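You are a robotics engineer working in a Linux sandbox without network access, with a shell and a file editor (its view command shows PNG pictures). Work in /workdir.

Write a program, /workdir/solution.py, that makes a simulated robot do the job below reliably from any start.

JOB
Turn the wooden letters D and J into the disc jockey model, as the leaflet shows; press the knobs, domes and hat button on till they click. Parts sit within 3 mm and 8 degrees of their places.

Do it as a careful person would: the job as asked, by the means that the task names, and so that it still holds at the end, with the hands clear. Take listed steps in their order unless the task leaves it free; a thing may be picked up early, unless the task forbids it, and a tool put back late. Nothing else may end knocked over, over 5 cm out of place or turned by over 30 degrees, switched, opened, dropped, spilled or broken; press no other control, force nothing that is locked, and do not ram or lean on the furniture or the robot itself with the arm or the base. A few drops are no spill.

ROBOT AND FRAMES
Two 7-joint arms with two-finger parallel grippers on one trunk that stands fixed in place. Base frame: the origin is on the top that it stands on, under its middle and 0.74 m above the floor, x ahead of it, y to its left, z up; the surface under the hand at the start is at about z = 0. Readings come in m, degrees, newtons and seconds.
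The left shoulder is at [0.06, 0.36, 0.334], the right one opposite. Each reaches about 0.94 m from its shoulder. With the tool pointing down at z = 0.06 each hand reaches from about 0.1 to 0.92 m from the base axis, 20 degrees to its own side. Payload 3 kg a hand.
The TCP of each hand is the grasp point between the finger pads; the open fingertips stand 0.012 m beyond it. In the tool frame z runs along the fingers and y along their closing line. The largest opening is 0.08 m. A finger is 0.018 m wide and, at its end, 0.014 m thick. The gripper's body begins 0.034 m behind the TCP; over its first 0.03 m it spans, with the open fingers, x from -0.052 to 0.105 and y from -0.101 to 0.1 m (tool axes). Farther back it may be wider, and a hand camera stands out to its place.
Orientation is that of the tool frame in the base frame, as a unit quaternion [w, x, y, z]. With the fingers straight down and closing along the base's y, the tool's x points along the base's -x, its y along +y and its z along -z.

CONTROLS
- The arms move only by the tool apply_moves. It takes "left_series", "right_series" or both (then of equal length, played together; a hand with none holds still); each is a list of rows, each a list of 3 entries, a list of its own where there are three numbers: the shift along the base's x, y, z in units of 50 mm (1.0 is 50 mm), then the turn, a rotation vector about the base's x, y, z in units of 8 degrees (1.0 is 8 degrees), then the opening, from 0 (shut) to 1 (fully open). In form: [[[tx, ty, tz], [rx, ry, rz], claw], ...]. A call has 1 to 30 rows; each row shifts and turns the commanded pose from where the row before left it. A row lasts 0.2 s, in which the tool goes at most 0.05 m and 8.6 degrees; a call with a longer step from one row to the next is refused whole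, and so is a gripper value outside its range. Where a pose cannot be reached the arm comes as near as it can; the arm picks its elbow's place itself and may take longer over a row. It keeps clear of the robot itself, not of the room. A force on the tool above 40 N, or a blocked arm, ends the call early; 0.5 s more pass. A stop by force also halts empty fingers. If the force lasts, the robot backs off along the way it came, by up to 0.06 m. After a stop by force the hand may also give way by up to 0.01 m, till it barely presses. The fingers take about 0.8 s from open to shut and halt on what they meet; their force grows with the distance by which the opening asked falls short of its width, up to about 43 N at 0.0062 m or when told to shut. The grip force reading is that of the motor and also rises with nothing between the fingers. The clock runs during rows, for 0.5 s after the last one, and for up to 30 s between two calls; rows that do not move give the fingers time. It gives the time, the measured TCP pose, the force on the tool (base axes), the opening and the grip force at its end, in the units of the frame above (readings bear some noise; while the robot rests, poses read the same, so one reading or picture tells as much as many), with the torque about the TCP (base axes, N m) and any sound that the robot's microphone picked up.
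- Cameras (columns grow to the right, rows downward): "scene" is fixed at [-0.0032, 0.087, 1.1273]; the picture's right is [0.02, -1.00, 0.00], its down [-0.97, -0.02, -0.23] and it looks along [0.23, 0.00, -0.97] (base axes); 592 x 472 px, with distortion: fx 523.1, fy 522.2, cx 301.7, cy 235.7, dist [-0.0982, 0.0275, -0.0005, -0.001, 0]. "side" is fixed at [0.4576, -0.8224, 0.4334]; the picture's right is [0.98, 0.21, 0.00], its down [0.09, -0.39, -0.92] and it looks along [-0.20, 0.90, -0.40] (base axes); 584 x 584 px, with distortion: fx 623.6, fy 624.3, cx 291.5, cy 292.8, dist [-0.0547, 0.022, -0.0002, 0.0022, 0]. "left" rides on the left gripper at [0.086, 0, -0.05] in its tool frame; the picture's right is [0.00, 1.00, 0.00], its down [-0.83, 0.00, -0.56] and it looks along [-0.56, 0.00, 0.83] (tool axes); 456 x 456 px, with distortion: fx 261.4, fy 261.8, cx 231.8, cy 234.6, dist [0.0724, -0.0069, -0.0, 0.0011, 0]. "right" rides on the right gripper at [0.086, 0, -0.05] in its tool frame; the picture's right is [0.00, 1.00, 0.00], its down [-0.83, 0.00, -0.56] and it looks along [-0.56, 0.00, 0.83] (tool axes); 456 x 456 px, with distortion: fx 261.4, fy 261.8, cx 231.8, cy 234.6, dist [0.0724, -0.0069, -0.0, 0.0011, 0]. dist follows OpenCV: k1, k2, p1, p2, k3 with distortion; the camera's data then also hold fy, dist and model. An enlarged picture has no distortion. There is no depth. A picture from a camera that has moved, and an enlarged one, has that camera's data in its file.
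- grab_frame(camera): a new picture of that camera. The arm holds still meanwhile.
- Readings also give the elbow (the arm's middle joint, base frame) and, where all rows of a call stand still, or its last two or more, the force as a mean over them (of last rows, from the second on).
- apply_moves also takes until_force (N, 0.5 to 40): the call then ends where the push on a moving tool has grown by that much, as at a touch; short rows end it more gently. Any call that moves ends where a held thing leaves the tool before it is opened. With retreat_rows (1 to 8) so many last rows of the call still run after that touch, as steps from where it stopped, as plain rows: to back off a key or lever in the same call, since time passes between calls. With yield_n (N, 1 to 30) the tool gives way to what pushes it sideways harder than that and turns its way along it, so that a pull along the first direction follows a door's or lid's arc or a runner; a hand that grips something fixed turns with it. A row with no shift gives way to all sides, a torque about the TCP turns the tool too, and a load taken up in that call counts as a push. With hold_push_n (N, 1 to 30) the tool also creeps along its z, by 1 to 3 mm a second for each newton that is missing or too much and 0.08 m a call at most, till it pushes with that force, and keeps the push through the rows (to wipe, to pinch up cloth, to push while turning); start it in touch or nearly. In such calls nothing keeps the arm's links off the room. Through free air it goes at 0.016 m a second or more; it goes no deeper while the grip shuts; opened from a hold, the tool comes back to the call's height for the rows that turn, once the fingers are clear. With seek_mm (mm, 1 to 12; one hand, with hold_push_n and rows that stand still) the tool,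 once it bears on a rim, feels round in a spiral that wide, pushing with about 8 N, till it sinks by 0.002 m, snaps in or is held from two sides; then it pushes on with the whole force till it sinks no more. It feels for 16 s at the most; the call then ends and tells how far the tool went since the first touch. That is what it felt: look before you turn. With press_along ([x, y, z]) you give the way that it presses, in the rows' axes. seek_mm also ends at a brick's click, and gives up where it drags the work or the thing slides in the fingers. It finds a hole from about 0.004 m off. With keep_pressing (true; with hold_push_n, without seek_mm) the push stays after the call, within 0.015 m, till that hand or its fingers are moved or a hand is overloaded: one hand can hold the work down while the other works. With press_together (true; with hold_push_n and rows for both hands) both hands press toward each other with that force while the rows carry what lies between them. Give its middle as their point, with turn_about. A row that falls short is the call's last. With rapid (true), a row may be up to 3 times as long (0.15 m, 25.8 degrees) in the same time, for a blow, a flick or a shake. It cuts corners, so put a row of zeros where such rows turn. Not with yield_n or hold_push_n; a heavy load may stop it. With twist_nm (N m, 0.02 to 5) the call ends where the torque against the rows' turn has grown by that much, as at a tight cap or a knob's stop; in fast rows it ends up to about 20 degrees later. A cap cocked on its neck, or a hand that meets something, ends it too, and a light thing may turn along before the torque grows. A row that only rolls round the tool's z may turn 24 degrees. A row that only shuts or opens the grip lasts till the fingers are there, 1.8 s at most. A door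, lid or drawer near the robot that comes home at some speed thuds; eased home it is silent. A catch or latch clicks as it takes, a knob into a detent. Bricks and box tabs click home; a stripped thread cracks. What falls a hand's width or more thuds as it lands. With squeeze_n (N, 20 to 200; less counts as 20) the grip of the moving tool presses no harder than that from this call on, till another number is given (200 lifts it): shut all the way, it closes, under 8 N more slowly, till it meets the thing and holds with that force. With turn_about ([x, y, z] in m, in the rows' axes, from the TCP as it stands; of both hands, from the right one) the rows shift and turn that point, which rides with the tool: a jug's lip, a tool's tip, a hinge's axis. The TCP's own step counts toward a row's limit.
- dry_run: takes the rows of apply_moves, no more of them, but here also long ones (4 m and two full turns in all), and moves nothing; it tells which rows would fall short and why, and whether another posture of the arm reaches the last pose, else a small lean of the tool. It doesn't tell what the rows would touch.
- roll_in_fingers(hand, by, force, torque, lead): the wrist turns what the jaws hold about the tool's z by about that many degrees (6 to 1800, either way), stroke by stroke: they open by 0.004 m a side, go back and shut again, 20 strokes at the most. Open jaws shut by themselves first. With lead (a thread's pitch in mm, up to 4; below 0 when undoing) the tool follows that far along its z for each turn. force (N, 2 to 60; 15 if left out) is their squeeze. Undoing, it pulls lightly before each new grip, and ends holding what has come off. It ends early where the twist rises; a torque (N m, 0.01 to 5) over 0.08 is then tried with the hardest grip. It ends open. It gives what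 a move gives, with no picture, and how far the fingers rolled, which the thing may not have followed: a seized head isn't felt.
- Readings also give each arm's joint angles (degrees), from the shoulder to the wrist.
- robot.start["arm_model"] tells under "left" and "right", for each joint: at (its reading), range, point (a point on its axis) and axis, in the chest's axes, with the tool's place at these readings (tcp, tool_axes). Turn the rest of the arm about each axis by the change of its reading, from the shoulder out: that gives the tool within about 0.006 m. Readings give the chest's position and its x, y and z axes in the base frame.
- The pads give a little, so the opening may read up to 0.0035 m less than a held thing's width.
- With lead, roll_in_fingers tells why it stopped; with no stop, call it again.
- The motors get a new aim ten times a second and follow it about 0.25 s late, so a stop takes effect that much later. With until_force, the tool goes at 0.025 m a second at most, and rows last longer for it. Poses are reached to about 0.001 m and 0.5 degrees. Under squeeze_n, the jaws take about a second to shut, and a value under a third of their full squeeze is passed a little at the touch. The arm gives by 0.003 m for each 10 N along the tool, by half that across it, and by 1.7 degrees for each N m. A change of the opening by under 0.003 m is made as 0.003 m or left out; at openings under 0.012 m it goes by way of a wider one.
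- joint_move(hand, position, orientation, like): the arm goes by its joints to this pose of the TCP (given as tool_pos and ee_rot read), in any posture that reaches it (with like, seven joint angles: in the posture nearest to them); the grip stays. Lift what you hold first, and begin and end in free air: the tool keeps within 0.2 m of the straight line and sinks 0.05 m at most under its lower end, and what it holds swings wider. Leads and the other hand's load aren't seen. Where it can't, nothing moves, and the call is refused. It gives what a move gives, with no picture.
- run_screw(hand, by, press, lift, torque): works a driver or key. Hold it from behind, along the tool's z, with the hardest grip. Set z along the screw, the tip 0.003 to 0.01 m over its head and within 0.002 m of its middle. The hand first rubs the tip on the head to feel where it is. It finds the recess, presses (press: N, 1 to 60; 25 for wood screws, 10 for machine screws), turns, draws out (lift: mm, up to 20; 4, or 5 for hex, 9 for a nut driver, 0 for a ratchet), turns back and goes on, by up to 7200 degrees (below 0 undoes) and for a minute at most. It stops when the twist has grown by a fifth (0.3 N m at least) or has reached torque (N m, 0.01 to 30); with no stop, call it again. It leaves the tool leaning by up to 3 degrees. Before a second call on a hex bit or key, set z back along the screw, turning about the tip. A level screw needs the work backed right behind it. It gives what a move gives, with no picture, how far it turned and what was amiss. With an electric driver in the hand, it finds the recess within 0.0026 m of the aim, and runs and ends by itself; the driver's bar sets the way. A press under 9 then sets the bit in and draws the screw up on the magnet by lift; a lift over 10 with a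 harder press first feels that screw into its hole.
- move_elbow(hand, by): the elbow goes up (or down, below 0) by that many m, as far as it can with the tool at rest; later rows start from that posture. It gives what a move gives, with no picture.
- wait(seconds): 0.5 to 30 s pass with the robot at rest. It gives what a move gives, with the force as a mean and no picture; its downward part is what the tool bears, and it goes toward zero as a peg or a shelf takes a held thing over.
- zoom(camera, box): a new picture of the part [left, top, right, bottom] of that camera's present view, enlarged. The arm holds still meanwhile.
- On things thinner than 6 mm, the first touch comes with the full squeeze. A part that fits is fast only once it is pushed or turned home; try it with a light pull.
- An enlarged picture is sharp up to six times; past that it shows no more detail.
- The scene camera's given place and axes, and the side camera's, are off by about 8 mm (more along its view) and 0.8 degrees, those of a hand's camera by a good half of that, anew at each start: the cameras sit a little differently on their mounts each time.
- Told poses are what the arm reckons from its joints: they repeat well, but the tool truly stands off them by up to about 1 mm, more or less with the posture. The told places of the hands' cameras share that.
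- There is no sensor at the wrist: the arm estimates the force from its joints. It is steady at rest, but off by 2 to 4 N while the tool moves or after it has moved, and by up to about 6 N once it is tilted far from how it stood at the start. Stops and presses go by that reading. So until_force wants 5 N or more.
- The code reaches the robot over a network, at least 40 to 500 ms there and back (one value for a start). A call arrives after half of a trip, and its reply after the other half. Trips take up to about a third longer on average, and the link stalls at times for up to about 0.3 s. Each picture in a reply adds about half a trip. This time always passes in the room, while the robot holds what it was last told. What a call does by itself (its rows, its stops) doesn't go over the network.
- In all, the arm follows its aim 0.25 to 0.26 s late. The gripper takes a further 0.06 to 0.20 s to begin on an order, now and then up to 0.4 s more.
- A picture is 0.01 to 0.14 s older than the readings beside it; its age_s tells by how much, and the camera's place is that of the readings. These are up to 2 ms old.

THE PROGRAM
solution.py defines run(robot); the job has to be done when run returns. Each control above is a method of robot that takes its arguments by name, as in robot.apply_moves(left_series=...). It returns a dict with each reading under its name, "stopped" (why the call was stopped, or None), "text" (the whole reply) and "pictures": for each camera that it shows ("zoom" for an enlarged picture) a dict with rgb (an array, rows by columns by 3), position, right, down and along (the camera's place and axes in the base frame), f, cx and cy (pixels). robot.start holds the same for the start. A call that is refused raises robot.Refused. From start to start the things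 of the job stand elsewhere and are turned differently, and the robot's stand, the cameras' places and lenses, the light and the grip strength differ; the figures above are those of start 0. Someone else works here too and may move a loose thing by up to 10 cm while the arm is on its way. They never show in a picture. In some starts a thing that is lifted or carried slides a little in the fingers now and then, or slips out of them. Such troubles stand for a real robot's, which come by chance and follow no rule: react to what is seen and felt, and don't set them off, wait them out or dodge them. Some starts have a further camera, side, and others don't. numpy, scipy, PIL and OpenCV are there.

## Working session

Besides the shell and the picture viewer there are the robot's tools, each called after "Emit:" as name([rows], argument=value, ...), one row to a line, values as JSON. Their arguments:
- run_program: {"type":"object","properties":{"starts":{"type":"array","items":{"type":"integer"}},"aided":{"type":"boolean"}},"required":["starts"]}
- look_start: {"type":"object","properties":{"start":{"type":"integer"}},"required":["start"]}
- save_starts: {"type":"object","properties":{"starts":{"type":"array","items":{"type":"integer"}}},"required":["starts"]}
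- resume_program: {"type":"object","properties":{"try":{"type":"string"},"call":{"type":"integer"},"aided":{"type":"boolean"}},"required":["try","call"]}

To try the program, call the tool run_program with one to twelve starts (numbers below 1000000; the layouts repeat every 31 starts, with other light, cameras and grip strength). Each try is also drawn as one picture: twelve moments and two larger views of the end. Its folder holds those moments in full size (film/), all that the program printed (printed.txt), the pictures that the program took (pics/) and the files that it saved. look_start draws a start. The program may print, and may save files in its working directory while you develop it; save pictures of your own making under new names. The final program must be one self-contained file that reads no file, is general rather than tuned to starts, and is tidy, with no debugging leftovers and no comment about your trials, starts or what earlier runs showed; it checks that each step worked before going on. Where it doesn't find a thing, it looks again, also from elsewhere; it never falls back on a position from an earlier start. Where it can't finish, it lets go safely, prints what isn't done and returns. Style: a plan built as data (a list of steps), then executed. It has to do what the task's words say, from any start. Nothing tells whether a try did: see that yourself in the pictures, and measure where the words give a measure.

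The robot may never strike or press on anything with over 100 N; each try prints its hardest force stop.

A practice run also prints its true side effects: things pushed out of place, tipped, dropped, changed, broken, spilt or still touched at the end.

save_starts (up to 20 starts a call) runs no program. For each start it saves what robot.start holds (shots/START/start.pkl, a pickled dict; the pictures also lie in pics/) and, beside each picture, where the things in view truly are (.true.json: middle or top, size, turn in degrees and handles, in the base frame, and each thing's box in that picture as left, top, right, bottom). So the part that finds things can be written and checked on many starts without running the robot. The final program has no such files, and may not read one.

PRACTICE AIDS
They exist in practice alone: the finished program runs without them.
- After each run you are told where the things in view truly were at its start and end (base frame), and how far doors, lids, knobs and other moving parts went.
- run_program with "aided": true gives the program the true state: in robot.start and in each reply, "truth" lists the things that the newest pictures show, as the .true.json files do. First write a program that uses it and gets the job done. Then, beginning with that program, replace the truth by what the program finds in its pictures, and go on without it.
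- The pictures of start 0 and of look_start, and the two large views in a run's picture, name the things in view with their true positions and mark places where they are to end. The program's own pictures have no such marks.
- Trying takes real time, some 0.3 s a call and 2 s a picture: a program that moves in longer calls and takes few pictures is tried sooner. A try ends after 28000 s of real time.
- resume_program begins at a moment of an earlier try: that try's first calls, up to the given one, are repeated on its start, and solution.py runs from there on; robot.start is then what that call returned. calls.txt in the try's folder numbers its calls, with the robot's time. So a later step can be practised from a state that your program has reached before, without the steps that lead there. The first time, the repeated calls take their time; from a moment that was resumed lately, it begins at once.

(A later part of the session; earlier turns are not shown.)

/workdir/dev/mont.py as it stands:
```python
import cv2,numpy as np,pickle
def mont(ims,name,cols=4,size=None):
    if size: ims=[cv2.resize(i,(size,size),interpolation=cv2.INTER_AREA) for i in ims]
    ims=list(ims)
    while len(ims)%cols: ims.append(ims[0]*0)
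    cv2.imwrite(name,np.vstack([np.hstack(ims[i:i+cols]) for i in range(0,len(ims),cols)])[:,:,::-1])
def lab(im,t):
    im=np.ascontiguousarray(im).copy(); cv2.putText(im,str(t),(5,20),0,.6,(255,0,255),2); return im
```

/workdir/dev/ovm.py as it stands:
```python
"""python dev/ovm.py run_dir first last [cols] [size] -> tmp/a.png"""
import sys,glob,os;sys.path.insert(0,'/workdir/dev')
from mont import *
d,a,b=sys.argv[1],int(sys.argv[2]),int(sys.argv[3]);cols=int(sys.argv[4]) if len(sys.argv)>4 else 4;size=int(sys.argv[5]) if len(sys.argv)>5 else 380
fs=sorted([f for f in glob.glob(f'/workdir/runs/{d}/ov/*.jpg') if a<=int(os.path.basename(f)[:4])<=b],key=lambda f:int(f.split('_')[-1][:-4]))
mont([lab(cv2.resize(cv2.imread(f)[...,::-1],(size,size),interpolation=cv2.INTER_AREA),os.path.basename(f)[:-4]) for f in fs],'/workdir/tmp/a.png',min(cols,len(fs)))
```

```bash
cd /workdir && for f in runs/03*/log.txt runs/02[7-9]*/log.txt; do s=${f#*start}; s=${s%/*}; l=$((s%31)); case $l in 0|1|2|3|5|6|7|11|14|19|22|23|26|28|29) echo "## $f L$l"; grep -A7 "take REACHIN" $f | grep -E "take|miss|load|TROUBLE" | head -4 | cut -c1-170;; esac; done
```

```text
## runs/030_start31/log.txt L0
[ 993|1613| 254|576] take REACHIN(191,-212,12.6)y-100 left cost 5.92 w 10 lean 30/30
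[1044|1664| 255|590]    miss [0.04 0.29 0.06] mm [ 0.1 -0.2 -0.4] deg width 9.2 force 25 [ 2.7 -1.   2.3]
[1048|1673| 255|593]    load [ 0.08  0.06 -0.48] mm [ 0.6  0.3 -0.2] deg firm 0.99 slid 0.79 got 0.99 of 79
[1114|1792| 264|619] take REACHIN(255,303,12.7)y-120 right cost 2.85 w 10 lean 15/15
## runs/030_start32/log.txt L1
[ 712|1139| 174|453] take REACHIN(258,-524,12.9)y-92 right cost 3.22 w 10 lean 30/30
[ 730|1159| 174|463]    miss [0.88 0.55 0.38] mm [ 0.3 -0.3 -0.1] deg width 8.8 force 28 [-2.5 -0.3  2.5]
[ 734|1167| 174|466]    load [-0.48  0.1  -1.57] mm [ 1.1  2.1 -0. ] deg firm 1.00 slid 1.00 got 1.00 of 93
[ 737|1174| 175|470]    load [ 0.39 -0.31  0.31] mm [ 4.1  0.7 -1.4] deg firm 0.80 slid 0.91 got 0.91 of 90
## runs/030_start37/log.txt L6
[ 717|1075| 125|422] take REACHIN(256,-336,12.1)y-90 left cost 2.45 w 10 lean 15/15
[ 738|1095| 125|433]    miss [-0.07 -0.62  0.23] mm [-0.  -0.  -0.1] deg width 9.9 force 37 [0.5 0.4 1.6]
[ 742|1102| 125|436]    load [-0.47 -0.34 -0.03] mm [-1.1 -0.1 -0.3] deg firm 0.98 slid 0.99 got 0.98 of 106
## runs/030_start38/log.txt L7
## runs/030_start42/log.txt L11
[ 607| 935| 126|391] take REACHIN(276,-447,12.7)y-84 right cost 3.10 w 10 lean 30/30
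[ 627| 956| 126|402]    miss [ 0.67 -0.26  0.81] mm [-0.1 -0.1 -0.1] deg width 8.8 force 26 [ 1.5 -0.1  0.3]
[ 630| 964| 127|405]    load [-0.69 -0.26 -0.27] mm [-1.2 -0.1  1. ] deg firm 0.95 slid 0.94 got 0.95 of 91
[ 634| 972| 127|409]    load [-0.53 -0.21 -0.27] mm [-1.2 -0.1  0.9] deg firm 0.91 slid 0.92 got 0.91 of 90
## runs/030_start57/log.txt L26
[ 980|1864| 455|484] take REACHIN(222,-393,12.3)y-80 left cost 6.98 w 16 lean 30/30
[1020|1938| 457|496]    miss [ 0.16 -0.66  0.26] mm [-0.1 -0.   0.3] deg width 15.5 force 30 [ 0.7 -3.3  0.6]
[1025|1968| 457|499]    load [-0.28 -0.01 -0.3 ] mm [ 0.2  0.1 -0.4] deg firm 1.00 slid 1.00 got 1.00 of 88
[1033|1985| 457|503]    load [-0.69 -0.03 -0.12] mm [ 0.3 -0.3 -0.1] deg firm 0.99 slid 0.98 got 0.99 of 88
## runs/031_start0/log.txt L0
## runs/032_start0/log.txt L0
## runs/032_start31/log.txt L0
## runs/033_start36/log.txt L5
[ 634| 868| 111|382] take REACHIN(254,-236,12.5)y-92 left cost 2.91 w 10 lean 0 0 
[ 651| 885| 112|391]    miss [-0.26 -0.03 -0.38] mm [ 0.2  0.2 -0. ] deg width 9.0 force 32 [ 0.5 -1.   1.7]
[ 655| 892| 112|394]    load [-0.88 -0.53 -0.19] mm [-0.3  0.   2.2] deg firm 0.94 slid 0.98 got 0.94 of 57
[ 659| 900| 112|397]    load [-0.49 -0.51 -0.36] mm [-0.4 -0.   2.1] deg firm 0.95 slid 0.96 got 0.95 of 57
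## runs/033_start59/log.txt L28
[ 921|1396| 182|485] take REACHIN(205,-288,11.3)y-90 left cost 3.46 w 10 lean 30 30 
[ 947|1420| 182|502]    miss [1.38 0.36 0.43] mm [ 0.2 -0.  -0.4] deg width 8.3 force 42 [-0.4 -0.2  1.9]
## runs/033_start62/log.txt L0
[ 856|1363| 146|486] take REACHIN(205,-286,11.6)y-90 left cost 4.44 w 10 lean 30 30 
[ 882|1390| 146|503]    miss [ 0.4  -0.27  0.17] mm [ 0.6 -0.1  0.2] deg width 8.5 force 36 [-2.8  0.6  2.8]
[ 886|1398| 147|506]    load [-0.42  0.11 -1.1 ] mm [0.6 1.6 0.1] deg firm 0.95 slid 0.91 got 0.95 of 89
## runs/034_start0/log.txt L0
## runs/035_start0/log.txt L0
## runs/036_start33/log.txt L2
[ 749|1115| 167|435] take REACHIN(205,-286,12.4)y-90 left cost 3.25 w 10 lean 15 15 
[ 772|1131| 167|445]    miss [-0.21  1.12 -0.23] mm [0.2 0.2 0. ] deg width 9.7 force 45 [ 2.3 -0.8  3.1]
[ 775|1136| 167|448]    load [-0.14  0.93 -0.01] mm [ 0.2 -0.2  1.1] deg firm 0.96 slid 0.96 got 0.96 of 104
[ 780|1143| 168|452]    load [ 0.71 -0.42  0.94] mm [ 9.4  1.8 -0.9] deg firm 0.45 slid 0.88 got 0.88 of 103
## runs/036_start34/log.txt L3
[ 553| 889| 121|394] take REACHIN(255,-335,12.9)y-90 left cost 2.14 w 10 lean 0 0 
[ 581| 907| 121|413]    miss [-0.47 -0.37 -0.71] mm [ 0.1 -0.1  0.1] deg width 9.2 force 34 [-1.1  0.1  0.3]
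## runs/036_start45/log.txt L14
[ 660|1165| 182|425] take REACHIN(252,-224,12.6)y-90 left cost 2.15 w 10 lean 0 0 
[ 689|1185| 183|439]    miss [-0.29 -0.16  0.26] mm [ 0.1  0.1 -0. ] deg width 9.2 force 34 [-1.5 -1.3  4.5]
[ 691|1188| 183|441] TROUBLE reaching arm Setback('a part has slipped out of the left hand') 
[ 709|1225| 189|452] take REACHIN(252,-225,13.7)y-92 left cost 1.92 w 10 lean 0 0 
## runs/028_start19/log.txt L19
## runs/028_start22/log.txt L22
## runs/028_start23/log.txt L23
## runs/029_start1/log.txt L1
## runs/029_start26/log.txt L26
## runs/029_start28/log.txt L28
## runs/029_start29/log.txt L29
## runs/029_start5/log.txt L5
```

```bash
cd /workdir && awk '/== J head 0/{p=1} p' runs/036_start34/log.txt | grep -vE "watch|verify" | cut -c1-200 | head -70
```

```text
[ 639| 983| 129|457] == J head 0
[ 639|1283| 251|457] take HEAD(421,-424,10.0)y-12^90 right cost 6.60 w 12 lean 0 15 aside
[ 682|1315| 251|466]    miss [-0.2  -0.41 -0.64] mm [-0.  -0.   0.3] deg width 12.5 force 33 [0.1 0.8 0.9]
[ 685|1329| 251|469]    load [0.03 0.94 0.13] mm [-0.2  0.   0.8] deg firm 0.99 slid 0.99 got 0.99 of 265
[ 694|1345| 253|474]    load [0.09 1.04 0.12] mm [ 0.1 -0.1  1.1] deg firm 0.99 slid 0.99 got 0.99 of 262
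[ 700|1352| 253|476]    push 5 True [ 0.16  0.35 -0.  ] mm [ 0.1  0.  -0.2] deg [1.2 0.4 1.9] []
[ 705|1355| 253|479] == J head 1
[ 705|1355| 253|479] review [0.285 0.357 0.   ]
[ 726|1374| 256|489]    examine HEAD(284,357,16.0)y90^90 views 3 share 0.94 colour 0.83 rival 0.56
[ 726|1374| 256|489] take HEAD(284,357,16.0)y90^90 left cost 1.70 w 46 lean 45 45 
[ 740|1386| 257|498]    miss [ 0.07 -0.01 -0.03] mm [ 0. -0.  0.] deg width 45.5 force 33 [ 1.5 -0.1  0.9]
[ 744|1392| 257|501]    load [-0.   -0.11  0.05] mm [-0.1 -0.   0.1] deg firm 0.94 slid 0.95 got 0.94 of 274
[ 750|1399| 257|504]    load [-0.09 -0.15  0.23] mm [-0.1 -0.1  0.1] deg firm 0.93 slid 0.91 got 0.93 of 254
[ 751|1402| 257|506]    load [-0.15 -0.11  0.19] mm [-0.2 -0.2  0. ] deg firm 0.96 slid 0.95 got 0.96 of 259
[ 753|1405| 257|508]    load [-0.17 -0.13  0.17] mm [-0.2 -0.2  0. ] deg firm 0.93 slid 0.93 got 0.93 of 270
[ 756|1413| 257|510]    push 9 True [ 0.4  -0.04  0.08] mm [0.1 0.3 0. ] deg [ 0.  -3.3  1.8] []
[ 760|1419| 258|514] == D hat 0
[ 760|1422| 261|514] take HAT(355,-221,28.4)y-163 left cost 0.84 w 20 lean 0 0 
[ 778|1435| 261|524]    miss [ 0.49 -0.17  0.17] mm [-0.2 -0.3 -0.2] deg width 19.8 force 34 [-0.1 -0.1  1.3]
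[ 781|1441| 261|527]    load [0.28 0.02 0.22] mm [-0.1  1.  -0.1] deg firm 0.99 slid 0.99 got 0.99 of 141
[ 785|1449| 261|530]    load [0.08 0.01 0.05] mm [-0.1  0.2 -0.1] deg firm 0.97 slid 0.97 got 0.97 of 143
[ 786|1452| 262|532]    load [ 0.06 -0.   -0.  ] mm [-0.1  0.  -0.1] deg firm 0.98 slid 0.98 got 0.98 of 143
[ 788|1456| 262|534]    load [ 0.05 -0.   -0.04] mm [-0.1 -0.1 -0.1] deg firm 0.98 slid 0.98 got 0.98 of 143
[ 791|1465| 262|536]    push 9 True [ 0.26 -0.38  0.82] mm [0.1 0.1 0.5] deg [-0.4  0.5  2.3] []
[ 795|1470| 262|540] == headphones 0
[ 795|1477| 265|540] take HEADPHO(548,-321,10.6)y15^94 right cost 2.74 w 68 lean 35 60 
[ 817|1492| 266|552]    miss [-0.06  0.43 -1.01] mm [ 0.2  0.  -0.2] deg width 67.3 force 33 [-2.   0.   1.1]
[ 820|1497| 266|555]    load [-0.03  0.02 -0.14] mm [ 0.2 -0.  -0.1] deg firm 0.95 slid 0.95 got 0.95 of 483
[ 829|1511| 267|560]    load [ 0.03  0.   -0.15] mm [ 0.1 -0.  -0.2] deg firm 0.94 slid 0.94 got 0.94 of 476
[ 832|1515| 267|562]    load [ 0.05 -0.01 -0.13] mm [ 0.1 -0.1 -0.1] deg firm 0.87 slid 0.87 got 0.87 of 476
[ 833|1518| 267|564]    load [-0.    0.01 -0.13] mm [ 0.1 -0.  -0.2] deg firm 0.86 slid 0.86 got 0.86 of 476
[ 837|1527| 268|566]    push 9 True [-0.03  0.61 -0.52] mm [ 0.1 -0.1  0.2] deg [ 1.4 -1.   4.7] []
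[ 841|1533| 268|570] == hat button 0
[ 841|1535| 268|570] take BUTTON(456,-96,6.6)y148 right cost 0.57 w 15 lean 0 0 
[ 855|1546| 269|580]    miss [-0.07 -0.47  1.17] mm [ 0.1 -0.1  0.5] deg width 13.9 force 33 [ 0.1 -1.2  0.9]
[ 859|1550| 269|583]    load [-1.08  0.06  0.16] mm [-0.1 -1.1 -0. ] deg firm 0.93 slid 0.94 got 0.93 of 50
[ 862|1555| 269|586]    load [-0.86 -0.11  0.14] mm [ 0.2 -0.7  0. ] deg firm 0.96 slid 0.96 got 0.96 of 51
[ 864|1558| 269|588]    load [-1.08 -0.04  0.24] mm [ 0.1 -0.9  0. ] deg firm 0.94 slid 0.93 got 0.94 of 51
[ 865|1561| 270|590]    load [-1.   -0.05  0.19] mm [ 0.1 -0.8  0. ] deg firm 0.96 slid 0.74 got 0.96 of 50
[ 868|1569| 270|592]    push 9 True [0.66 0.66 0.16] mm [ 0.   0.2 -0.1] deg [-0.8 -1.   1.8] ['heard: snap']
[ 872|1573| 270|596] == left speaker 0
[ 872|1579| 273|596] take SPEAKER(309,215,41.1)y168 right cost 1.43 w 40 lean 15 15 
[ 888|1594| 273|606]    miss [-0.41  0.13 -0.05] mm [-0.1  0.  -0.2] deg width 40.0 force 33 [-1.1 -1.6  2.9]
[ 892|1598| 274|609]    load [ 0.02 -0.17 -0.17] mm [ 0.1 -0.  -0.1] deg firm 0.99 slid 0.99 got 0.99 of 235
[ 895|1602| 274|612]    load [ 0.02 -0.22 -0.13] mm [ 0.1 -0.  -0.1] deg firm 0.97 slid 0.97 got 0.97 of 235
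[ 898|1606| 274|614]    load [ 0.08 -0.16 -0.19] mm [ 0.  -0.  -0.2] deg firm 0.97 slid 0.97 got 0.97 of 235
[ 900|1609| 274|616]    load [ 0.05 -0.17 -0.2 ] mm [ 0.1 -0.1 -0.1] deg firm 0.99 slid 0.98 got 0.99 of 235
[ 902|1621| 274|618]    push 9 True [-0.41  1.04  2.26] mm [0.4 0.1 0.2] deg [1.3 3.  2. ] []
[ 921|1637| 276|630] == right speaker 0
[ 921|1806| 380|630] take SPEAKER(540,315,35.3)y-85 left cost 5.01 w 40 lean 0 0 aside
[ 964|1833| 381|641]    miss [ 0.36 -0.79  0.33] mm [-0.4 -0.1 -0.1] deg width 40.0 force 33 [0.2 1.4 0.7]
[ 967|1837| 381|644]    load [-0.3  -0.32 -0.34] mm [ 0.3  0.  -0. ] deg firm 0.98 slid 0.98 got 0.98 of 238
[ 974|1846| 382|648]    load [-0.24 -0.38 -0.32] mm [ 0.4  0.1 -0.1] deg firm 0.99 slid 0.99 got 0.99 of 238
[ 981|1854| 382|650]    push 5 True [ 0.54 -0.21  0.12] mm [ 0.2 -0.1 -0.1] deg [-0.5  2.2  2.1] []
[ 986|1857| 382|653] == right speaker 1
[ 986|1857| 382|653] review [ 0.341 -0.26   0.   ]
[1004|1872| 384|663]    examine SPEAKER(340,-260,41.1)y30 views 3 share 0.96 colour 0.87 rival 0.70
[1004|1875| 387|663] take SPEAKER(340,-260,41.1)y30 left cost 1.42 w 40 lean 30 30 
[1028|1891| 388|676]    miss [ 0.38  0.12 -0.08] mm [-0.2 -0.1 -0.3] deg width 40.0 force 33 [-0.3 -1.5  0.3]
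[1031|1896| 388|679]    load [-0.3  -0.09  0.2 ] mm [-0.  -0.2 -0.1] deg firm 1.00 slid 1.00 got 1.00 of 221
[1034|1901| 388|682]    load [-0.2  -0.13  0.24] mm [ 0.  -0.1 -0.1] deg firm 0.99 slid 0.99 got 0.99 of 221
[1040|1908| 388|684]    load [-0.21 -0.09  0.18] mm [-0.  -0.2 -0.2] deg firm 0.99 slid 0.99 got 0.99 of 221
[1040|1908| 388|684] TROUBLE right speaker Setback('the model is not where it was') 
[1040|1908| 388|684] == right speaker 2
[1043|1911| 388|685] review [ 0.373 -0.058  0.   ]
[1056|1933| 389|691]    model [0.47 1.73 1.21] mm [-0.  0. -0.] deg share 0.85 of 2772
[1157|2124| 401|739]    refused joint_move it found no way there; nothing moved
[1173|2145| 403|748]    refused joint_move it found no way there; nothing moved
[1195|2177| 405|761]    refused joint_move it found no way there; nothing moved
[1195|2178| 405|761]    refused joint_move it found no way there; nothing moved
```

```bash
cd /workdir && awk '/== right speaker 0/{p=1} p' runs/036_start34/log.txt | grep -vE " load " | cut -c1-190 | head -120
```

```text
[ 921|1637| 276|630] == right speaker 0
[ 921|1806| 380|630] take SPEAKER(540,315,35.3)y-85 left cost 5.01 w 40 lean 0 0 aside
[ 958|1828| 381|636]    watch [ 0.09 -0.39  0.2 ] mm [ 0.1 -0.   0. ] deg share 1.00 last 1.00 of 247 sd [0.31 0.31 0.32]
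[ 960|1829| 381|638]    watch [ 0.02 -0.41  0.12] mm [ 0.1 -0.   0. ] deg share 1.00 last 1.00 of 246 sd [0.22 0.22 0.22]
[ 962|1831| 381|640]    watch [ 0.07 -0.52  0.14] mm [ 0.1 -0.   0. ] deg share 0.99 last 0.99 of 237 sd [0.18 0.18 0.18]
[ 964|1833| 381|641]    miss [ 0.36 -0.79  0.33] mm [-0.4 -0.1 -0.1] deg width 40.0 force 33 [0.2 1.4 0.7]
[ 981|1854| 382|650]    push 5 True [ 0.54 -0.21  0.12] mm [ 0.2 -0.1 -0.1] deg [-0.5  2.2  2.1] []
[ 986|1857| 382|653] == right speaker 1
[ 986|1857| 382|653] review [ 0.341 -0.26   0.   ]
[1004|1872| 384|663]    examine SPEAKER(340,-260,41.1)y30 views 3 share 0.96 colour 0.87 rival 0.70
[1004|1875| 387|663] take SPEAKER(340,-260,41.1)y30 left cost 1.42 w 40 lean 30 30 
[1022|1887| 387|671]    watch [ 0.7  -0.11  0.12] mm [ 0.1 -0.1 -0.1] deg share 0.99 last 0.99 of 253 sd [0.32 0.31 0.31]
[1024|1888| 387|673]    watch [ 0.68 -0.13  0.07] mm [ 0.1 -0.1 -0.1] deg share 1.00 last 0.99 of 245 sd [0.22 0.22 0.22]
[1026|1890| 387|675]    watch [ 0.63 -0.14  0.05] mm [ 0.1 -0.  -0. ] deg share 0.99 last 0.99 of 220 sd [0.18 0.18 0.18]
[1028|1891| 388|676]    miss [ 0.38  0.12 -0.08] mm [-0.2 -0.1 -0.3] deg width 40.0 force 33 [-0.3 -1.5  0.3]
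[1034|1901| 388|682]    watch [ 0.7   2.09 -0.09] mm [-0.   0.1  0.1] deg share 0.87 last 0.87 of 131 sd [0.38 0.63 0.7 ]
[1040|1908| 388|684]    watch [ 0.54  2.29 -0.05] mm [0.1 0.2 0.1] deg share 0.71 last 0.57 of 144 sd [0.26 0.4  0.42]
[1040|1908| 388|684] TROUBLE right speaker Setback('the model is not where it was') 
[1040|1908| 388|684] == right speaker 2
[1043|1911| 388|685] review [ 0.373 -0.058  0.   ]
[1056|1933| 389|691]    model [0.47 1.73 1.21] mm [-0.  0. -0.] deg share 0.85 of 2772
[1067|1951| 391|696]    verify left speaker [ 0.28 -0.32 -0.17] mm [ 0.2 -0.7  0.3] deg views 1 share 0.94 of 196 colour 0.53 rival 0.20
[1080|1973| 392|703]    verify left speaker [ 0.28 -0.32 -0.17] mm [ 0.2 -0.7  0.3] deg views 1 share 0.94 of 196 colour 0.53 rival 0.20
[1096|2001| 395|711]    verify raised arm [0.03 1.1  0.43] mm [ 4.6  0.4 -0.8] deg views 1 share 0.94 of 101 colour 0.89 rival 0.00
[1096|2001| 395|711]    verify reaching arm [ 0.47 -0.06  1.74] mm [-1.1 -4.1 -0.9] deg views 1 share 0.93 of 103 colour 0.98 rival 0.25
[1115|2032| 397|720]    verify front knob [-0.83 -0.16 -0.07] mm [0.6 1.  0.1] deg views 1 share 0.93 of 79 colour 0.95 rival 0.00
[1138|2075| 399|730]    verify rear knob [-0.68 -0.03  0.84] mm [ 1.   1.2 -0. ] deg views 1 share 0.97 of 80 colour 0.94 rival 0.00
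[1157|2124| 401|739]    refused joint_move it found no way there; nothing moved
[1166|2136| 402|745]    verify right record [-0.45  0.03  0.01] mm [-0.2 -1.3  0.4] deg views 1 share 0.87 of 183 colour 0.78 rival 0.00
[1173|2145| 403|748]    refused joint_move it found no way there; nothing moved
[1192|2173| 404|760]    verify left record [ 0.69 -0.6  -0.21] mm [-0.6  0.9  0.2] deg views 1 share 0.91 of 186 colour 0.78 rival 0.00
[1195|2177| 405|761]    refused joint_move it found no way there; nothing moved
[1195|2178| 405|761]    refused joint_move it found no way there; nothing moved
[1205|2192| 405|769]    watch [ 0.07  0.42 -0.84] mm [-0.  0.  0.] deg share 0.89 last 0.89 of 133 sd [0.38 0.59 0.7 ]
[1211|2199| 406|771]    watch [ 0.01  1.39 -0.74] mm [0.  0.1 0.1] deg share 0.79 last 0.74 of 143 sd [0.26 0.39 0.4 ]
[1212|2202| 406|773]    watch [ 0.05  1.44 -0.87] mm [0.2 0.1 0.2] deg share 0.81 last 0.82 of 109 sd [0.22 0.3  0.31]
[1215|2210| 406|775]    push 9 True [ 0.47 -1.44  1.62] mm [-0.   0.1 -0. ] deg [-0.3 -2.9  0. ] []
[1219|2217| 406|779]    verify right speaker [ 0.49 -1.04  1.78] mm [ 0.1 -0.  -0.1] deg views 1 share 1.00 of 242 colour 0.75 rival 1.01
[1227|2224| 407|783]    verify right speaker [ 0.27 -1.15  1.64] mm [ 0.2 -0.  -0.1] deg views 3 share 0.99 of 1025 colour 0.78 rival 0.68
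[1227|2224| 407|783] == left dome 0
[1227|2228| 410|783] take DOME(406,301,18.7)y59 left cost 0.87 w 24 lean 0 0 
[1236|2234| 410|788]    watch [ 0.33 -0.18  1.08] mm [0.3 0.4 1.3] deg share 0.85 last 0.85 of 101 sd [0.4  0.32 0.5 ]
[1238|2236| 410|790]    watch [ 0.47 -0.32  0.6 ] mm [0.3 0.6 2. ] deg share 0.87 last 0.91 of 99 sd [0.28 0.22 0.33]
[1241|2238| 410|792]    watch [ 0.37 -0.37  0.63] mm [0.2 0.4 2.1] deg share 0.89 last 0.93 of 101 sd [0.21 0.18 0.22]
[1242|2239| 410|793]    miss [-0.06  0.08  0.37] mm [-0.4  0.1  0.2] deg width 22.9 force 33 [1.  0.2 1.7]
[1249|2248| 411|799]    watch [ 0.03 -1.76  1.53] mm [-0.1 -0.   0.1] deg share 0.86 last 0.86 of 380 sd [0.35 0.36 0.4 ]
[1250|2250| 411|801]    watch [ 0.06 -1.7   1.69] mm [-0.1  0.   0.1] deg share 0.87 last 0.88 of 286 sd [0.24 0.25 0.27]
[1252|2252| 411|803]    watch [ 0.19 -1.66  1.69] mm [-0.1  0.1  0.1] deg share 0.89 last 0.92 of 181 sd [0.19 0.2  0.21]
[1254|2259| 411|805]    push 9 True [ 0.04 -0.28  1.25] mm [-0.1 -0.1  0. ] deg [-0.3 -1.5  1.4] []
[1256|2265| 411|806]    push 18 True [-0.1  -0.1   0.25] mm [-0.1 -0.   0. ] deg [-0.2 -1.1  0.7] ['heard: snap']
[1260|2269| 411|810]    verify left dome [-0.07 -0.02  0.83] mm [-0.5  0.7  0.3] deg views 1 share 0.90 of 100 colour 0.99 rival 0.00
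[1260|2269| 411|810] == right dome 0
[1260|2270| 412|810] take DOME(415,410,18.6)y-118 left cost 1.08 w 24 lean 0 0 
[1265|2273| 413|814]    watch [-0.03 -0.09  1.09] mm [0.1 0.5 1.7] deg share 0.84 last 0.84 of 100 sd [0.41 0.3  0.51]
[1268|2275| 413|816]    watch [-0.09 -0.2   1.1 ] mm [ 0.1 -0.1  2.2] deg share 0.88 last 0.91 of 100 sd [0.28 0.21 0.32]
[1270|2277| 413|818]    watch [ 0.25 -0.2   0.69] mm [-0.   0.7  2.2] deg share 0.90 last 0.96 of 101 sd [0.21 0.17 0.21]
[1272|2278| 413|819]    miss [-0.63 -0.3  -0.29] mm [-0.2  0.1 -0.1] deg width 22.9 force 33 [ 0.  -0.4  0.8]
[1281|2293| 413|826]    watch [-0.37  0.61 -0.13] mm [ 0.1  0.1 -0.2] deg share 0.96 last 0.96 of 375 sd [0.35 0.34 0.39]
[1283|2296| 414|828]    watch [-0.43  0.6  -0.04] mm [ 0.1  0.  -0.2] deg share 0.95 last 0.94 of 288 sd [0.24 0.23 0.26]
[1284|2298| 414|830]    watch [-0.42  0.54  0.08] mm [ 0.1  0.  -0.3] deg share 0.95 last 0.96 of 195 sd [0.19 0.19 0.21]
[1287|2308| 414|832]    push 9 True [ 0.44 -0.69  2.05] mm [0.3 0.  0.4] deg [-0.4  0.8  1.6] []
[1289|2316| 414|833]    push 18 True [-0.5   0.6   0.65] mm [-0.1  0.1  0. ] deg [-0.5 -0.1  1.4] ['heard: snap']
[1293|2322| 414|837]    verify right dome [-0.2  -0.22  0.79] mm [0.5 0.8 0.6] deg views 1 share 0.89 of 100 colour 1.00 rival 0.00
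[1304|2332| 416|843]    model [-0.38 -0.41 -0.06] mm [0.  0.  0.2] deg share 0.69 of 8873
[1304|2332| 416|843]    verify right dome [-0.1   0.37  0.32] mm [ 0.2 -0.5 -0.2] deg views 2 share 0.92 of 214 colour 0.99 rival 0.00
[1304|2333| 416|843]    verify left dome [0.07 0.03 0.79] mm [ 0.6 -0.   0.1] deg views 3 share 0.92 of 303 colour 0.98 rival 0.00
[1304|2333| 416|843]    verify hat button [-0.26 -1.54 -0.5 ] mm [-1.4 -0.4 -0. ] deg views 3 share 0.37 of 217 colour 0.57 rival 0.00
[1312|2340| 417|847]    verify hat button [ 1.86 -0.45  1.14] mm [-1.2  0.   0.5] deg views 5 share 0.25 of 381 colour 0.43 rival 0.00
[1319|2347| 419|851]    verify hat button [ 2.03 -0.42  0.9 ] mm [-1.5 -0.   0.4] deg views 7 share 0.22 of 545 colour 0.31 rival 0.00
[1319|2347| 419|851]    verify headphones [ 0.43  0.65 -1.33] mm [-2.1 -0.5  1.8] deg views 3 share 0.22 of 1129 colour 0.00 rival 0.00
[1327|2355| 420|855]    verify headphones [ 0.46 -0.1  -0.83] mm [-1.1  1.5 -1.3] deg views 5 share 0.15 of 1769 colour 0.00 rival 0.00
[1335|2363| 421|859]    verify headphones [ 0.48 -0.08 -0.04] mm [-0.1  1.6 -0.6] deg views 7 share 0.20 of 2637 colour 0.01 rival 0.00
[1335|2363| 421|859]    verify D hat [ 0.19  0.09 -1.17] mm [ 0.3 -0.8 -1. ] deg views 3 share 0.20 of 741 colour 0.03 rival 0.00
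[1341|2369| 422|863]    verify D hat [ 1.24 -0.59 -1.49] mm [-2.4 -3.1  0.4] deg views 5 share 0.21 of 1218 colour 0.07 rival 0.00
[1348|2375| 423|867]    verify D hat [ 0.52 -0.24 -1.53] mm [-1.9 -0.8  1. ] deg views 7 share 0.20 of 1701 colour 0.08 rival 0.00
[1348|2375| 423|867]    verify J head [ 0.73  0.42 -2.04] mm [ 0.9 -0.5 -2.6] deg views 3 share 0.37 of 1004 colour 0.12 rival -12427843.24
[1356|2382| 424|871]    verify J head [ 0.68 -0.3  -2.38] mm [-0.4 -1.7 -1.6] deg views 5 share 0.31 of 1608 colour 0.16 rival -56806833.90
[1363|2389| 425|875]    verify J head [ 1.08  0.18 -2.41] mm [ 0.5 -1.9 -0.7] deg views 7 share 0.26 of 2249 colour 0.19 rival -108912732.24
[1363|2389| 425|875]    verify raised arm [0.53 0.38 0.54] mm [4.5 0.4 0.2] deg views 3 share 0.95 of 339 colour 0.91 rival 0.28
[1363|2389| 425|875]    verify reaching arm [ 0.77 -0.25  1.29] mm [-2.6 -5.4  0.3] deg views 3 share 0.93 of 360 colour 0.93 rival 0.23
[1363|2389| 426|875]    verify front knob [ 0.24 -0.5   0.11] mm [-0.5 -0.8 -0.1] deg views 3 share 0.93 of 237 colour 0.89 rival 0.00
[1363|2389| 426|875]    verify rear knob [-0.24 -0.6   0.09] mm [-0.9  0.   0.2] deg views 3 share 0.94 of 246 colour 0.74 rival 0.00
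[1363|2390| 426|875]    verify right record [ 0.02  0.11 -0.66] mm [ 1.1  0.1 -0. ] deg views 3 share 0.96 of 439 colour 0.78 rival 0.00
[1363|2390| 426|875]    verify left record [ 0.08 -0.2  -0.45] mm [ 0.2  0.3 -0.2] deg views 3 share 0.94 of 432 colour 0.78 rival 0.00
[1363|2390| 426|875] review [0.334 0.035 0.   ]
[1377|2405| 427|882]    model [ 0.03 -0.15 -0.18] mm [ 0. -0. -0.] deg share 0.87 of 6660
[1377|2407| 428|882]    verify right dome [-0.25  0.48  0.39] mm [ 1.1 -0.1 -1.3] deg views 3 share 0.91 of 250 colour 0.98 rival 0.00
[1377|2408| 428|882]    verify left dome [0.03 0.04 0.8 ] mm [-0.3  0.7 -0.5] deg views 2 share 0.92 of 186 colour 0.98 rival 0.00
[1377|2409| 428|882]    verify raised arm [0.82 0.73 0.5 ] mm [ 4.7  0.2 -0. ] deg views 3 share 0.96 of 297 colour 0.91 rival 0.29
[1377|2410| 428|882]    verify reaching arm [ 0.83 -0.03  1.41] mm [-2.2 -5.7  0.6] deg views 3 share 0.95 of 349 colour 0.96 rival 0.42
[1377|2410| 429|882]    verify front knob [-0.28 -0.32  0.09] mm [-0.   0.7 -0. ] deg views 3 share 0.91 of 229 colour 0.87 rival 0.00
[1377|2411| 429|882]    verify rear knob [-0.33 -0.09  0.31] mm [ 0.5  1.2 -0.1] deg views 3 share 0.86 of 225 colour 0.84 rival 0.00
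[1377|2411| 429|882]    verify right record [-0.07  0.13 -0.82] mm [ 0.  -0.5  0.7] deg views 3 share 0.97 of 457 colour 0.80 rival 0.00
[1377|2412| 429|882]    verify left record [ 0.03 -0.14 -0.1 ] mm [ 0.4 -1.5 -0.5] deg views 2 share 0.93 of 338 colour 0.82 rival 0.00
[1377|2416| 431|882]    examine HAT(196,147,23.9)y44^110 views 2 share 0.60 colour 0.50 rival 0.77
[1388|2429| 435|886]    examine HAT(203,170,12.1)y-75^90 views 4 share 0.67 colour 0.42 rival -0.19
[1402|2447| 440|891]    examine HAT(203,170,12.2)y-75^90 views 6 share 0.70 colour 0.47 rival -0.29
[1419|2469| 447|895]    examine HAT(203,170,12.1)y105^90 views 8 share 0.72 colour 0.50 rival -0.33
[1419|2471| 448|895]    examine HEADPHO(186,166,12.9)y-75^91 views 8 share 0.80 colour 0.56 rival -0.27
[1436|2485| 450|900]    examine HEADPHO(186,166,12.9)y-75^91 views 10 share 0.81 colour 0.58 rival -0.30
[1452|2510| 459|907]    examine HEADPHO(186,165,12.9)y105^91 views 12 share 0.79 colour 0.56 rival 0.07
[1470|2532| 468|913]    examine HEADPHO(186,166,12.9)y105^91 views 14 share 0.80 colour 0.59 rival -0.30
[1470|2536| 472|913]    examine BUTTON(227,176,12.1)y-75^90 views 14 share 0.91 colour 0.85 rival 0.88
[1488|2553| 477|917]    examine BUTTON(227,176,12.1)y105^90 views 16 share 0.92 colour 0.85 rival 0.85
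[1488|2562| 485|917]    examine HAT(203,170,12.1)y105^90 views 16 share 0.93 colour 0.86 rival -0.02
[1488|2562| 485|917] review table ['HEAD']
[1530|2602| 488|959]    model [-0.2   0.54  0.46] mm [0. 0. 0.] deg share 0.90 of 14899
[1530|2603| 489|959]    verify right dome [-0.13 -0.06  0.67] mm [-0.9 -0.2  0.4] deg views 6 share 0.91 of 542 colour 0.99 rival 0.00
[1530|2603| 489|959]    verify left dome [ 0.15 -0.41  0.7 ] mm [ 0.1 -0.1 -0.5] deg views 5 share 0.89 of 478 colour 0.99 rival 0.00
[1530|2604| 490|959]    verify raised arm [0.93 0.13 0.46] mm [4.6 0.3 0.3] deg views 7 share 0.94 of 706 colour 0.94 rival 0.36
[1530|2604| 490|959]    verify reaching arm [ 0.92 -0.68  1.04] mm [-3.4 -5.2  0.3] deg views 4 share 0.96 of 412 colour 0.92 rival 0.15
[1530|2605| 490|959]    verify front knob [-0.12 -0.6   0.38] mm [1.3 0.5 0.9] deg views 5 share 0.93 of 433 colour 0.84 rival 0.00
[1530|2605| 491|959]    verify rear knob [-0.11 -0.44  0.28] mm [0.8 0.2 1.4] deg views 6 share 0.96 of 524 colour 0.79 rival 0.00
[1530|2606| 491|959]    verify right record [ 0.29 -0.15 -0.67] mm [ 1.1 -0.8  0.2] deg views 6 share 0.87 of 1127 colour 0.79 rival 0.00
[1530|2606| 491|959]    verify left record [ 0.26 -0.41 -0.63] mm [ 0.9 -1.1 -0.2] deg views 4 share 0.93 of 607 colour 0.79 rival 0.00
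[1530|2615| 498|959]    examine HEAD(295,124,28.2)y99^90 views 6 share 0.96 colour 0.89 rival 0.51
[1530|2616| 498|959] == J head 2
[1530|2685| 556|959] nudge HEAD(295,124,28.2)y99^90 left cost 4.91 w 72 lean 45 [-16. -16.   0.]
[1569|2707| 556|964]    dry every row is in reach 1.252112855045179 [-1.16 -0.2   0.83 -2.95 -2.22  2.68 -0.23]
[1569|2708| 556|965]    watch [-0.28 -0.24  0.58] mm [ 0.1  0.1 -0.2] deg share 0.98 last 0.98 of 299 sd [0.33 0.32 0.4 ]
```

```bash
cd /workdir && python dev/ovm.py 036_start34 612 700 5 330; sed -n 676,700p runs/036_start34/calls.txt
```

```text
676 1027.8 s apply_moves
677 1028.7 s apply_moves
678 1031.1 s apply_moves
679 1031.1 s zoom
680 1034.5 s joint_move
681 1034.6 s dry_run
682 1034.7 s zoom
683 1040.0 s apply_moves
684 1040.1 s zoom
685 1042.8 s apply_moves
686 1048.8 s joint_move
687 1048.8 s zoom
688 1052.7 s joint_move
689 1052.8 s zoom
690 1055.6 s joint_move
691 1055.7 s zoom
692 1062.2 s joint_move
693 1063.7 s joint_move
694 1063.8 s zoom
695 1066.6 s joint_move
696 1066.6 s zoom
697 1069.8 s joint_move
698 1072.5 s joint_move
699 1072.5 s zoom
700 1074.2 s joint_move
```

View /workdir/tmp/a.png

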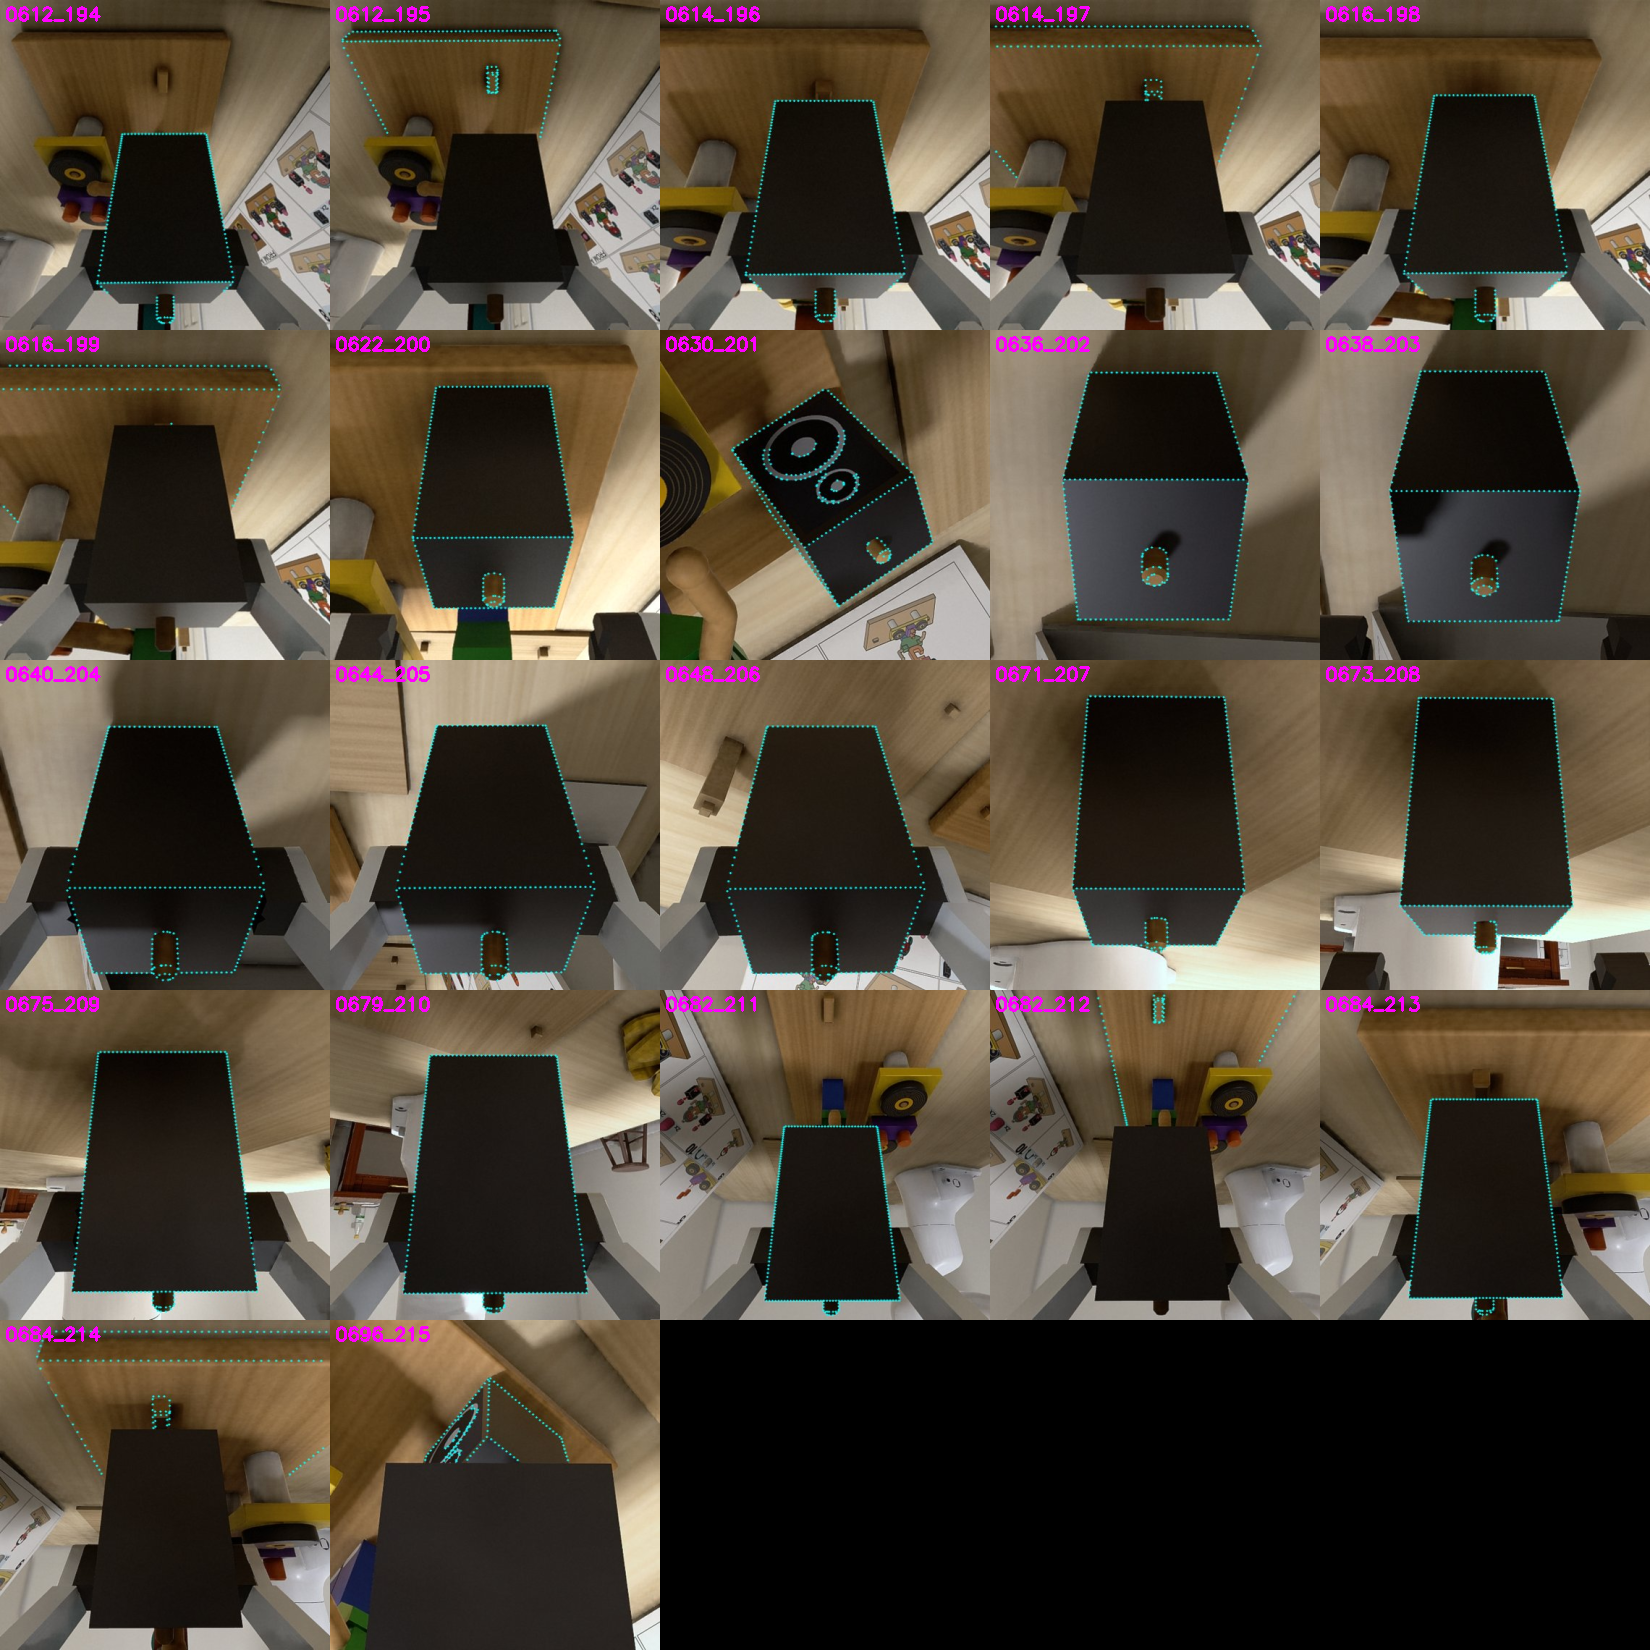

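```bash
cd /workdir && ls runs/036_start34/pics | sed -n 1,8p; ls runs/036_start34/pics | wc -l; cat tmp/v1.py; cat tmp/q8.py; cat dev/mont.py; sed -n 685,780p runs/036_start34/calls.txt | awk '{printf "%s:%s:%s ",$1,$2,substr($4,1,1)}'
```

```text
000_left.json
000_left.png
000_right.json
000_right.png
000_scene.json
000_scene.png
000_side.json
000_side.png
790
"""v1.py RUN x,y [n] : pictures that look at a place"""
import sys;sys.path.insert(0,'tmp')
from p1 import *
from mont import *
import json
ims=[];p=np.r_[np.array(eval(sys.argv[2]))*MM,0];lo=int(sys.argv[3]) if len(sys.argv)>3 else 0
for f in sorted(glob.glob(f'runs/{sys.argv[1]}/pics/*_zoom.json'),key=lambda f:int(os.path.basename(f).split('_')[0])):
    n=int(os.path.basename(f).split('_')[0]);d=json.load(open(f));e=np.array(d['position'])
    if n>=lo and angle_between(np.array(d['along']),p-e)<10*DEG and norm(p-e)>.25 and len(ims)<6: ims.append(lab(cv2.resize(cv2.imread(f[:-4]+'png')[...,::-1],(500,500),interpolation=cv2.INTER_AREA),'%d %s'%(n,np.round(e,2))))
mont(ims,'tmp/a.png',3)
import sys;sys.path.insert(0,'/workdir/tmp')
from p1 import *
def moves(f):
    with open(f,'rb') as F:
        while True:
            try: yield pickle.load(F)
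            except EOFError: return
c=Cell(types.SimpleNamespace(start=start(0)))
def gaps(h,q,oq,op):
    ch=h.chain;L=ch.links(q);F=finger_balls(op);B=np.concatenate([ch.balls(L),carry(L[:,8],F[:,:3])],1);Rr=np.r_[BALL_RADIUS,F[:,3]];link=np.r_[BALL_LINK,[8]*4]
    o=h.other.chain;OB=o.balls(o.links(oq));mv=link>=4
    col=min(((norm((B-s)[...,:2])-Rr)[:,mv]+9*(B[:,mv,2]-Rr[mv]>.334)).min() for s in (ch.shoulder,o.shoulder))
    G=norm(B[:,:,None]-OB[None,None])-Rr[:,None]-BALL_RADIUS;G=G[:,link>=2]
    S=norm(B[:,:len(BALLS),None]-B[:,None])-BALL_RADIUS[:,None]-Rr;S=np.where(np.c_[SELF_PAIRS,np.repeat(BALL_LINK[:,None]<=4,4,1)],S,9)
    tr=TRUNK.shape.depth(B[:,mv].reshape(-1,3)).reshape(len(q),-1)-Rr[mv]
    return np.array([col,G[...,BALL_LINK<2].min(),G[...,BALL_LINK>=2].min(),S[:,BALL_LINK<2].min(),S[:,BALL_LINK>=2].min(),tr.min()])/MM
if __name__=='__main__':
  D=[]
  for f in sum((glob.glob(f'/workdir/runs/{a}*/moves.pkl') for a in sys.argv[1:]),[]):
    for m in moves(f):
        h=c.hands[m['hand']=='right'];q=h.chain.from_reading(m['like']);q0=m['before'][h.side];oq=m['before'][h.other.side];op=m['opening'][h.side]
        q1=m['after'][h.side] if m['ok'] else q
        D.append((m['ok'],h.side,gaps(h,q[None],oq,op),gaps(h,np.linspace(q0,q,30),oq,op),gaps(h,q1[None],oq,op),travel_of(q1,q),h.chain.margin(q)/DEG,np.array(m['position']),q,q0))
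  print(len(D),sum(not d[0] for d in D))
  print('col, other0, other2, self0, self2, trunk')
  for d in D:
    if not d[0]: print(d[1][0],d[2].round().astype(int),d[3].round().astype(int),'m%.0f'%d[6],(d[7]/MM).round().astype(int),d[8].round(1),'%.2f'%travel_of(d[8],d[9]))
  A=np.array([d[4] for d in D if d[0]]);print('accepted (as reached) percentiles');print(np.percentile(A,[0,1,3,10,30],axis=0).round())
  A=np.array([d[3] for d in D if d[0]]);print('accepted path');print(np.percentile(A,[0,1,3,10,30],axis=0).round())
  print('deviation',np.percentile([d[5] for d in D if d[0]],[50,80,90,97,100]))
import cv2,numpy as np,pickle
def mont(ims,name,cols=4,size=None):
    if size: ims=[cv2.resize(i,(size,size),interpolation=cv2.INTER_AREA) for i in ims]
    ims=list(ims)
    while len(ims)%cols: ims.append(ims[0]*0)
    cv2.imwrite(name,np.vstack([np.hstack(ims[i:i+cols]) for i in range(0,len(ims),cols)])[:,:,::-1])
def lab(im,t):
    im=np.ascontiguousarray(im).copy(); cv2.putText(im,str(t),(5,20),0,.6,(255,0,255),2); return im
685:1042.8:a 686:1048.8:j 687:1048.8:z 688:1052.7:j 689:1052.8:z 690:1055.6:j 691:1055.7:z 692:1062.2:j 693:1063.7:j 694:1063.8:z 695:1066.6:j 696:1066.6:z 697:1069.8:j 698:1072.5:j 699:1072.5:z 700:1074.2:j 701:1079.0:j 702:1080.0:j 703:1080.1:z 704:1083.2:j 705:1083.3:z 706:1086.8:j 707:1086.8:z 708:1091.9:j 709:1092.0:z 710:1096.0:j 711:1096.1:z 712:1098.7:j 713:1098.8:z 714:1102.9:j 715:1102.9:z 716:1106.2:j 717:1108.8:j 718:1108.9:z 719:1115.0:j 720:1115.0:z 721:1121.1:j 722:1121.1:z 723:1123.8:j 724:1126.0:j 725:1126.1:z 726:1129.6:j 727:1132.4:j 728:1132.5:z 729:1138.5:j 730:1138.6:z 731:1144.9:j 732:1145.0:z 733:1146.5:j 734:1149.6:j 735:1149.6:z 736:1152.1:j 737:1156.2:j 738:1157.2:j 739:1157.3:z 740:1162.3:j 741:1162.4:d 742:1163.5:a 743:1164.7:a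 744:1165.8:a 745:1165.9:z 746:1172.0:j 747:1173.1:j 748:1173.1:z 749:1176.7:j 750:1176.8:d 751:1177.6:a 752:1178.3:a 753:1179.1:a 754:1179.2:z 755:1183.5:j 756:1184.6:j 757:1184.7:z 758:1188.5:j 759:1192.3:j 760:1192.4:z 761:1194.8:j 762:1200.3:j 763:1200.3:d 764:1201.7:a 765:1203.0:a 766:1204.4:a 767:1205.3:j 768:1205.4:d 769:1205.5:z 770:1210.8:a 771:1210.8:z 772:1212.2:a 773:1212.2:z 774:1213.2:a 775:1215.2:a 776:1216.1:a 777:1218.1:a 778:1218.2:z 779:1219.0:a 780:1223.7:j 
```

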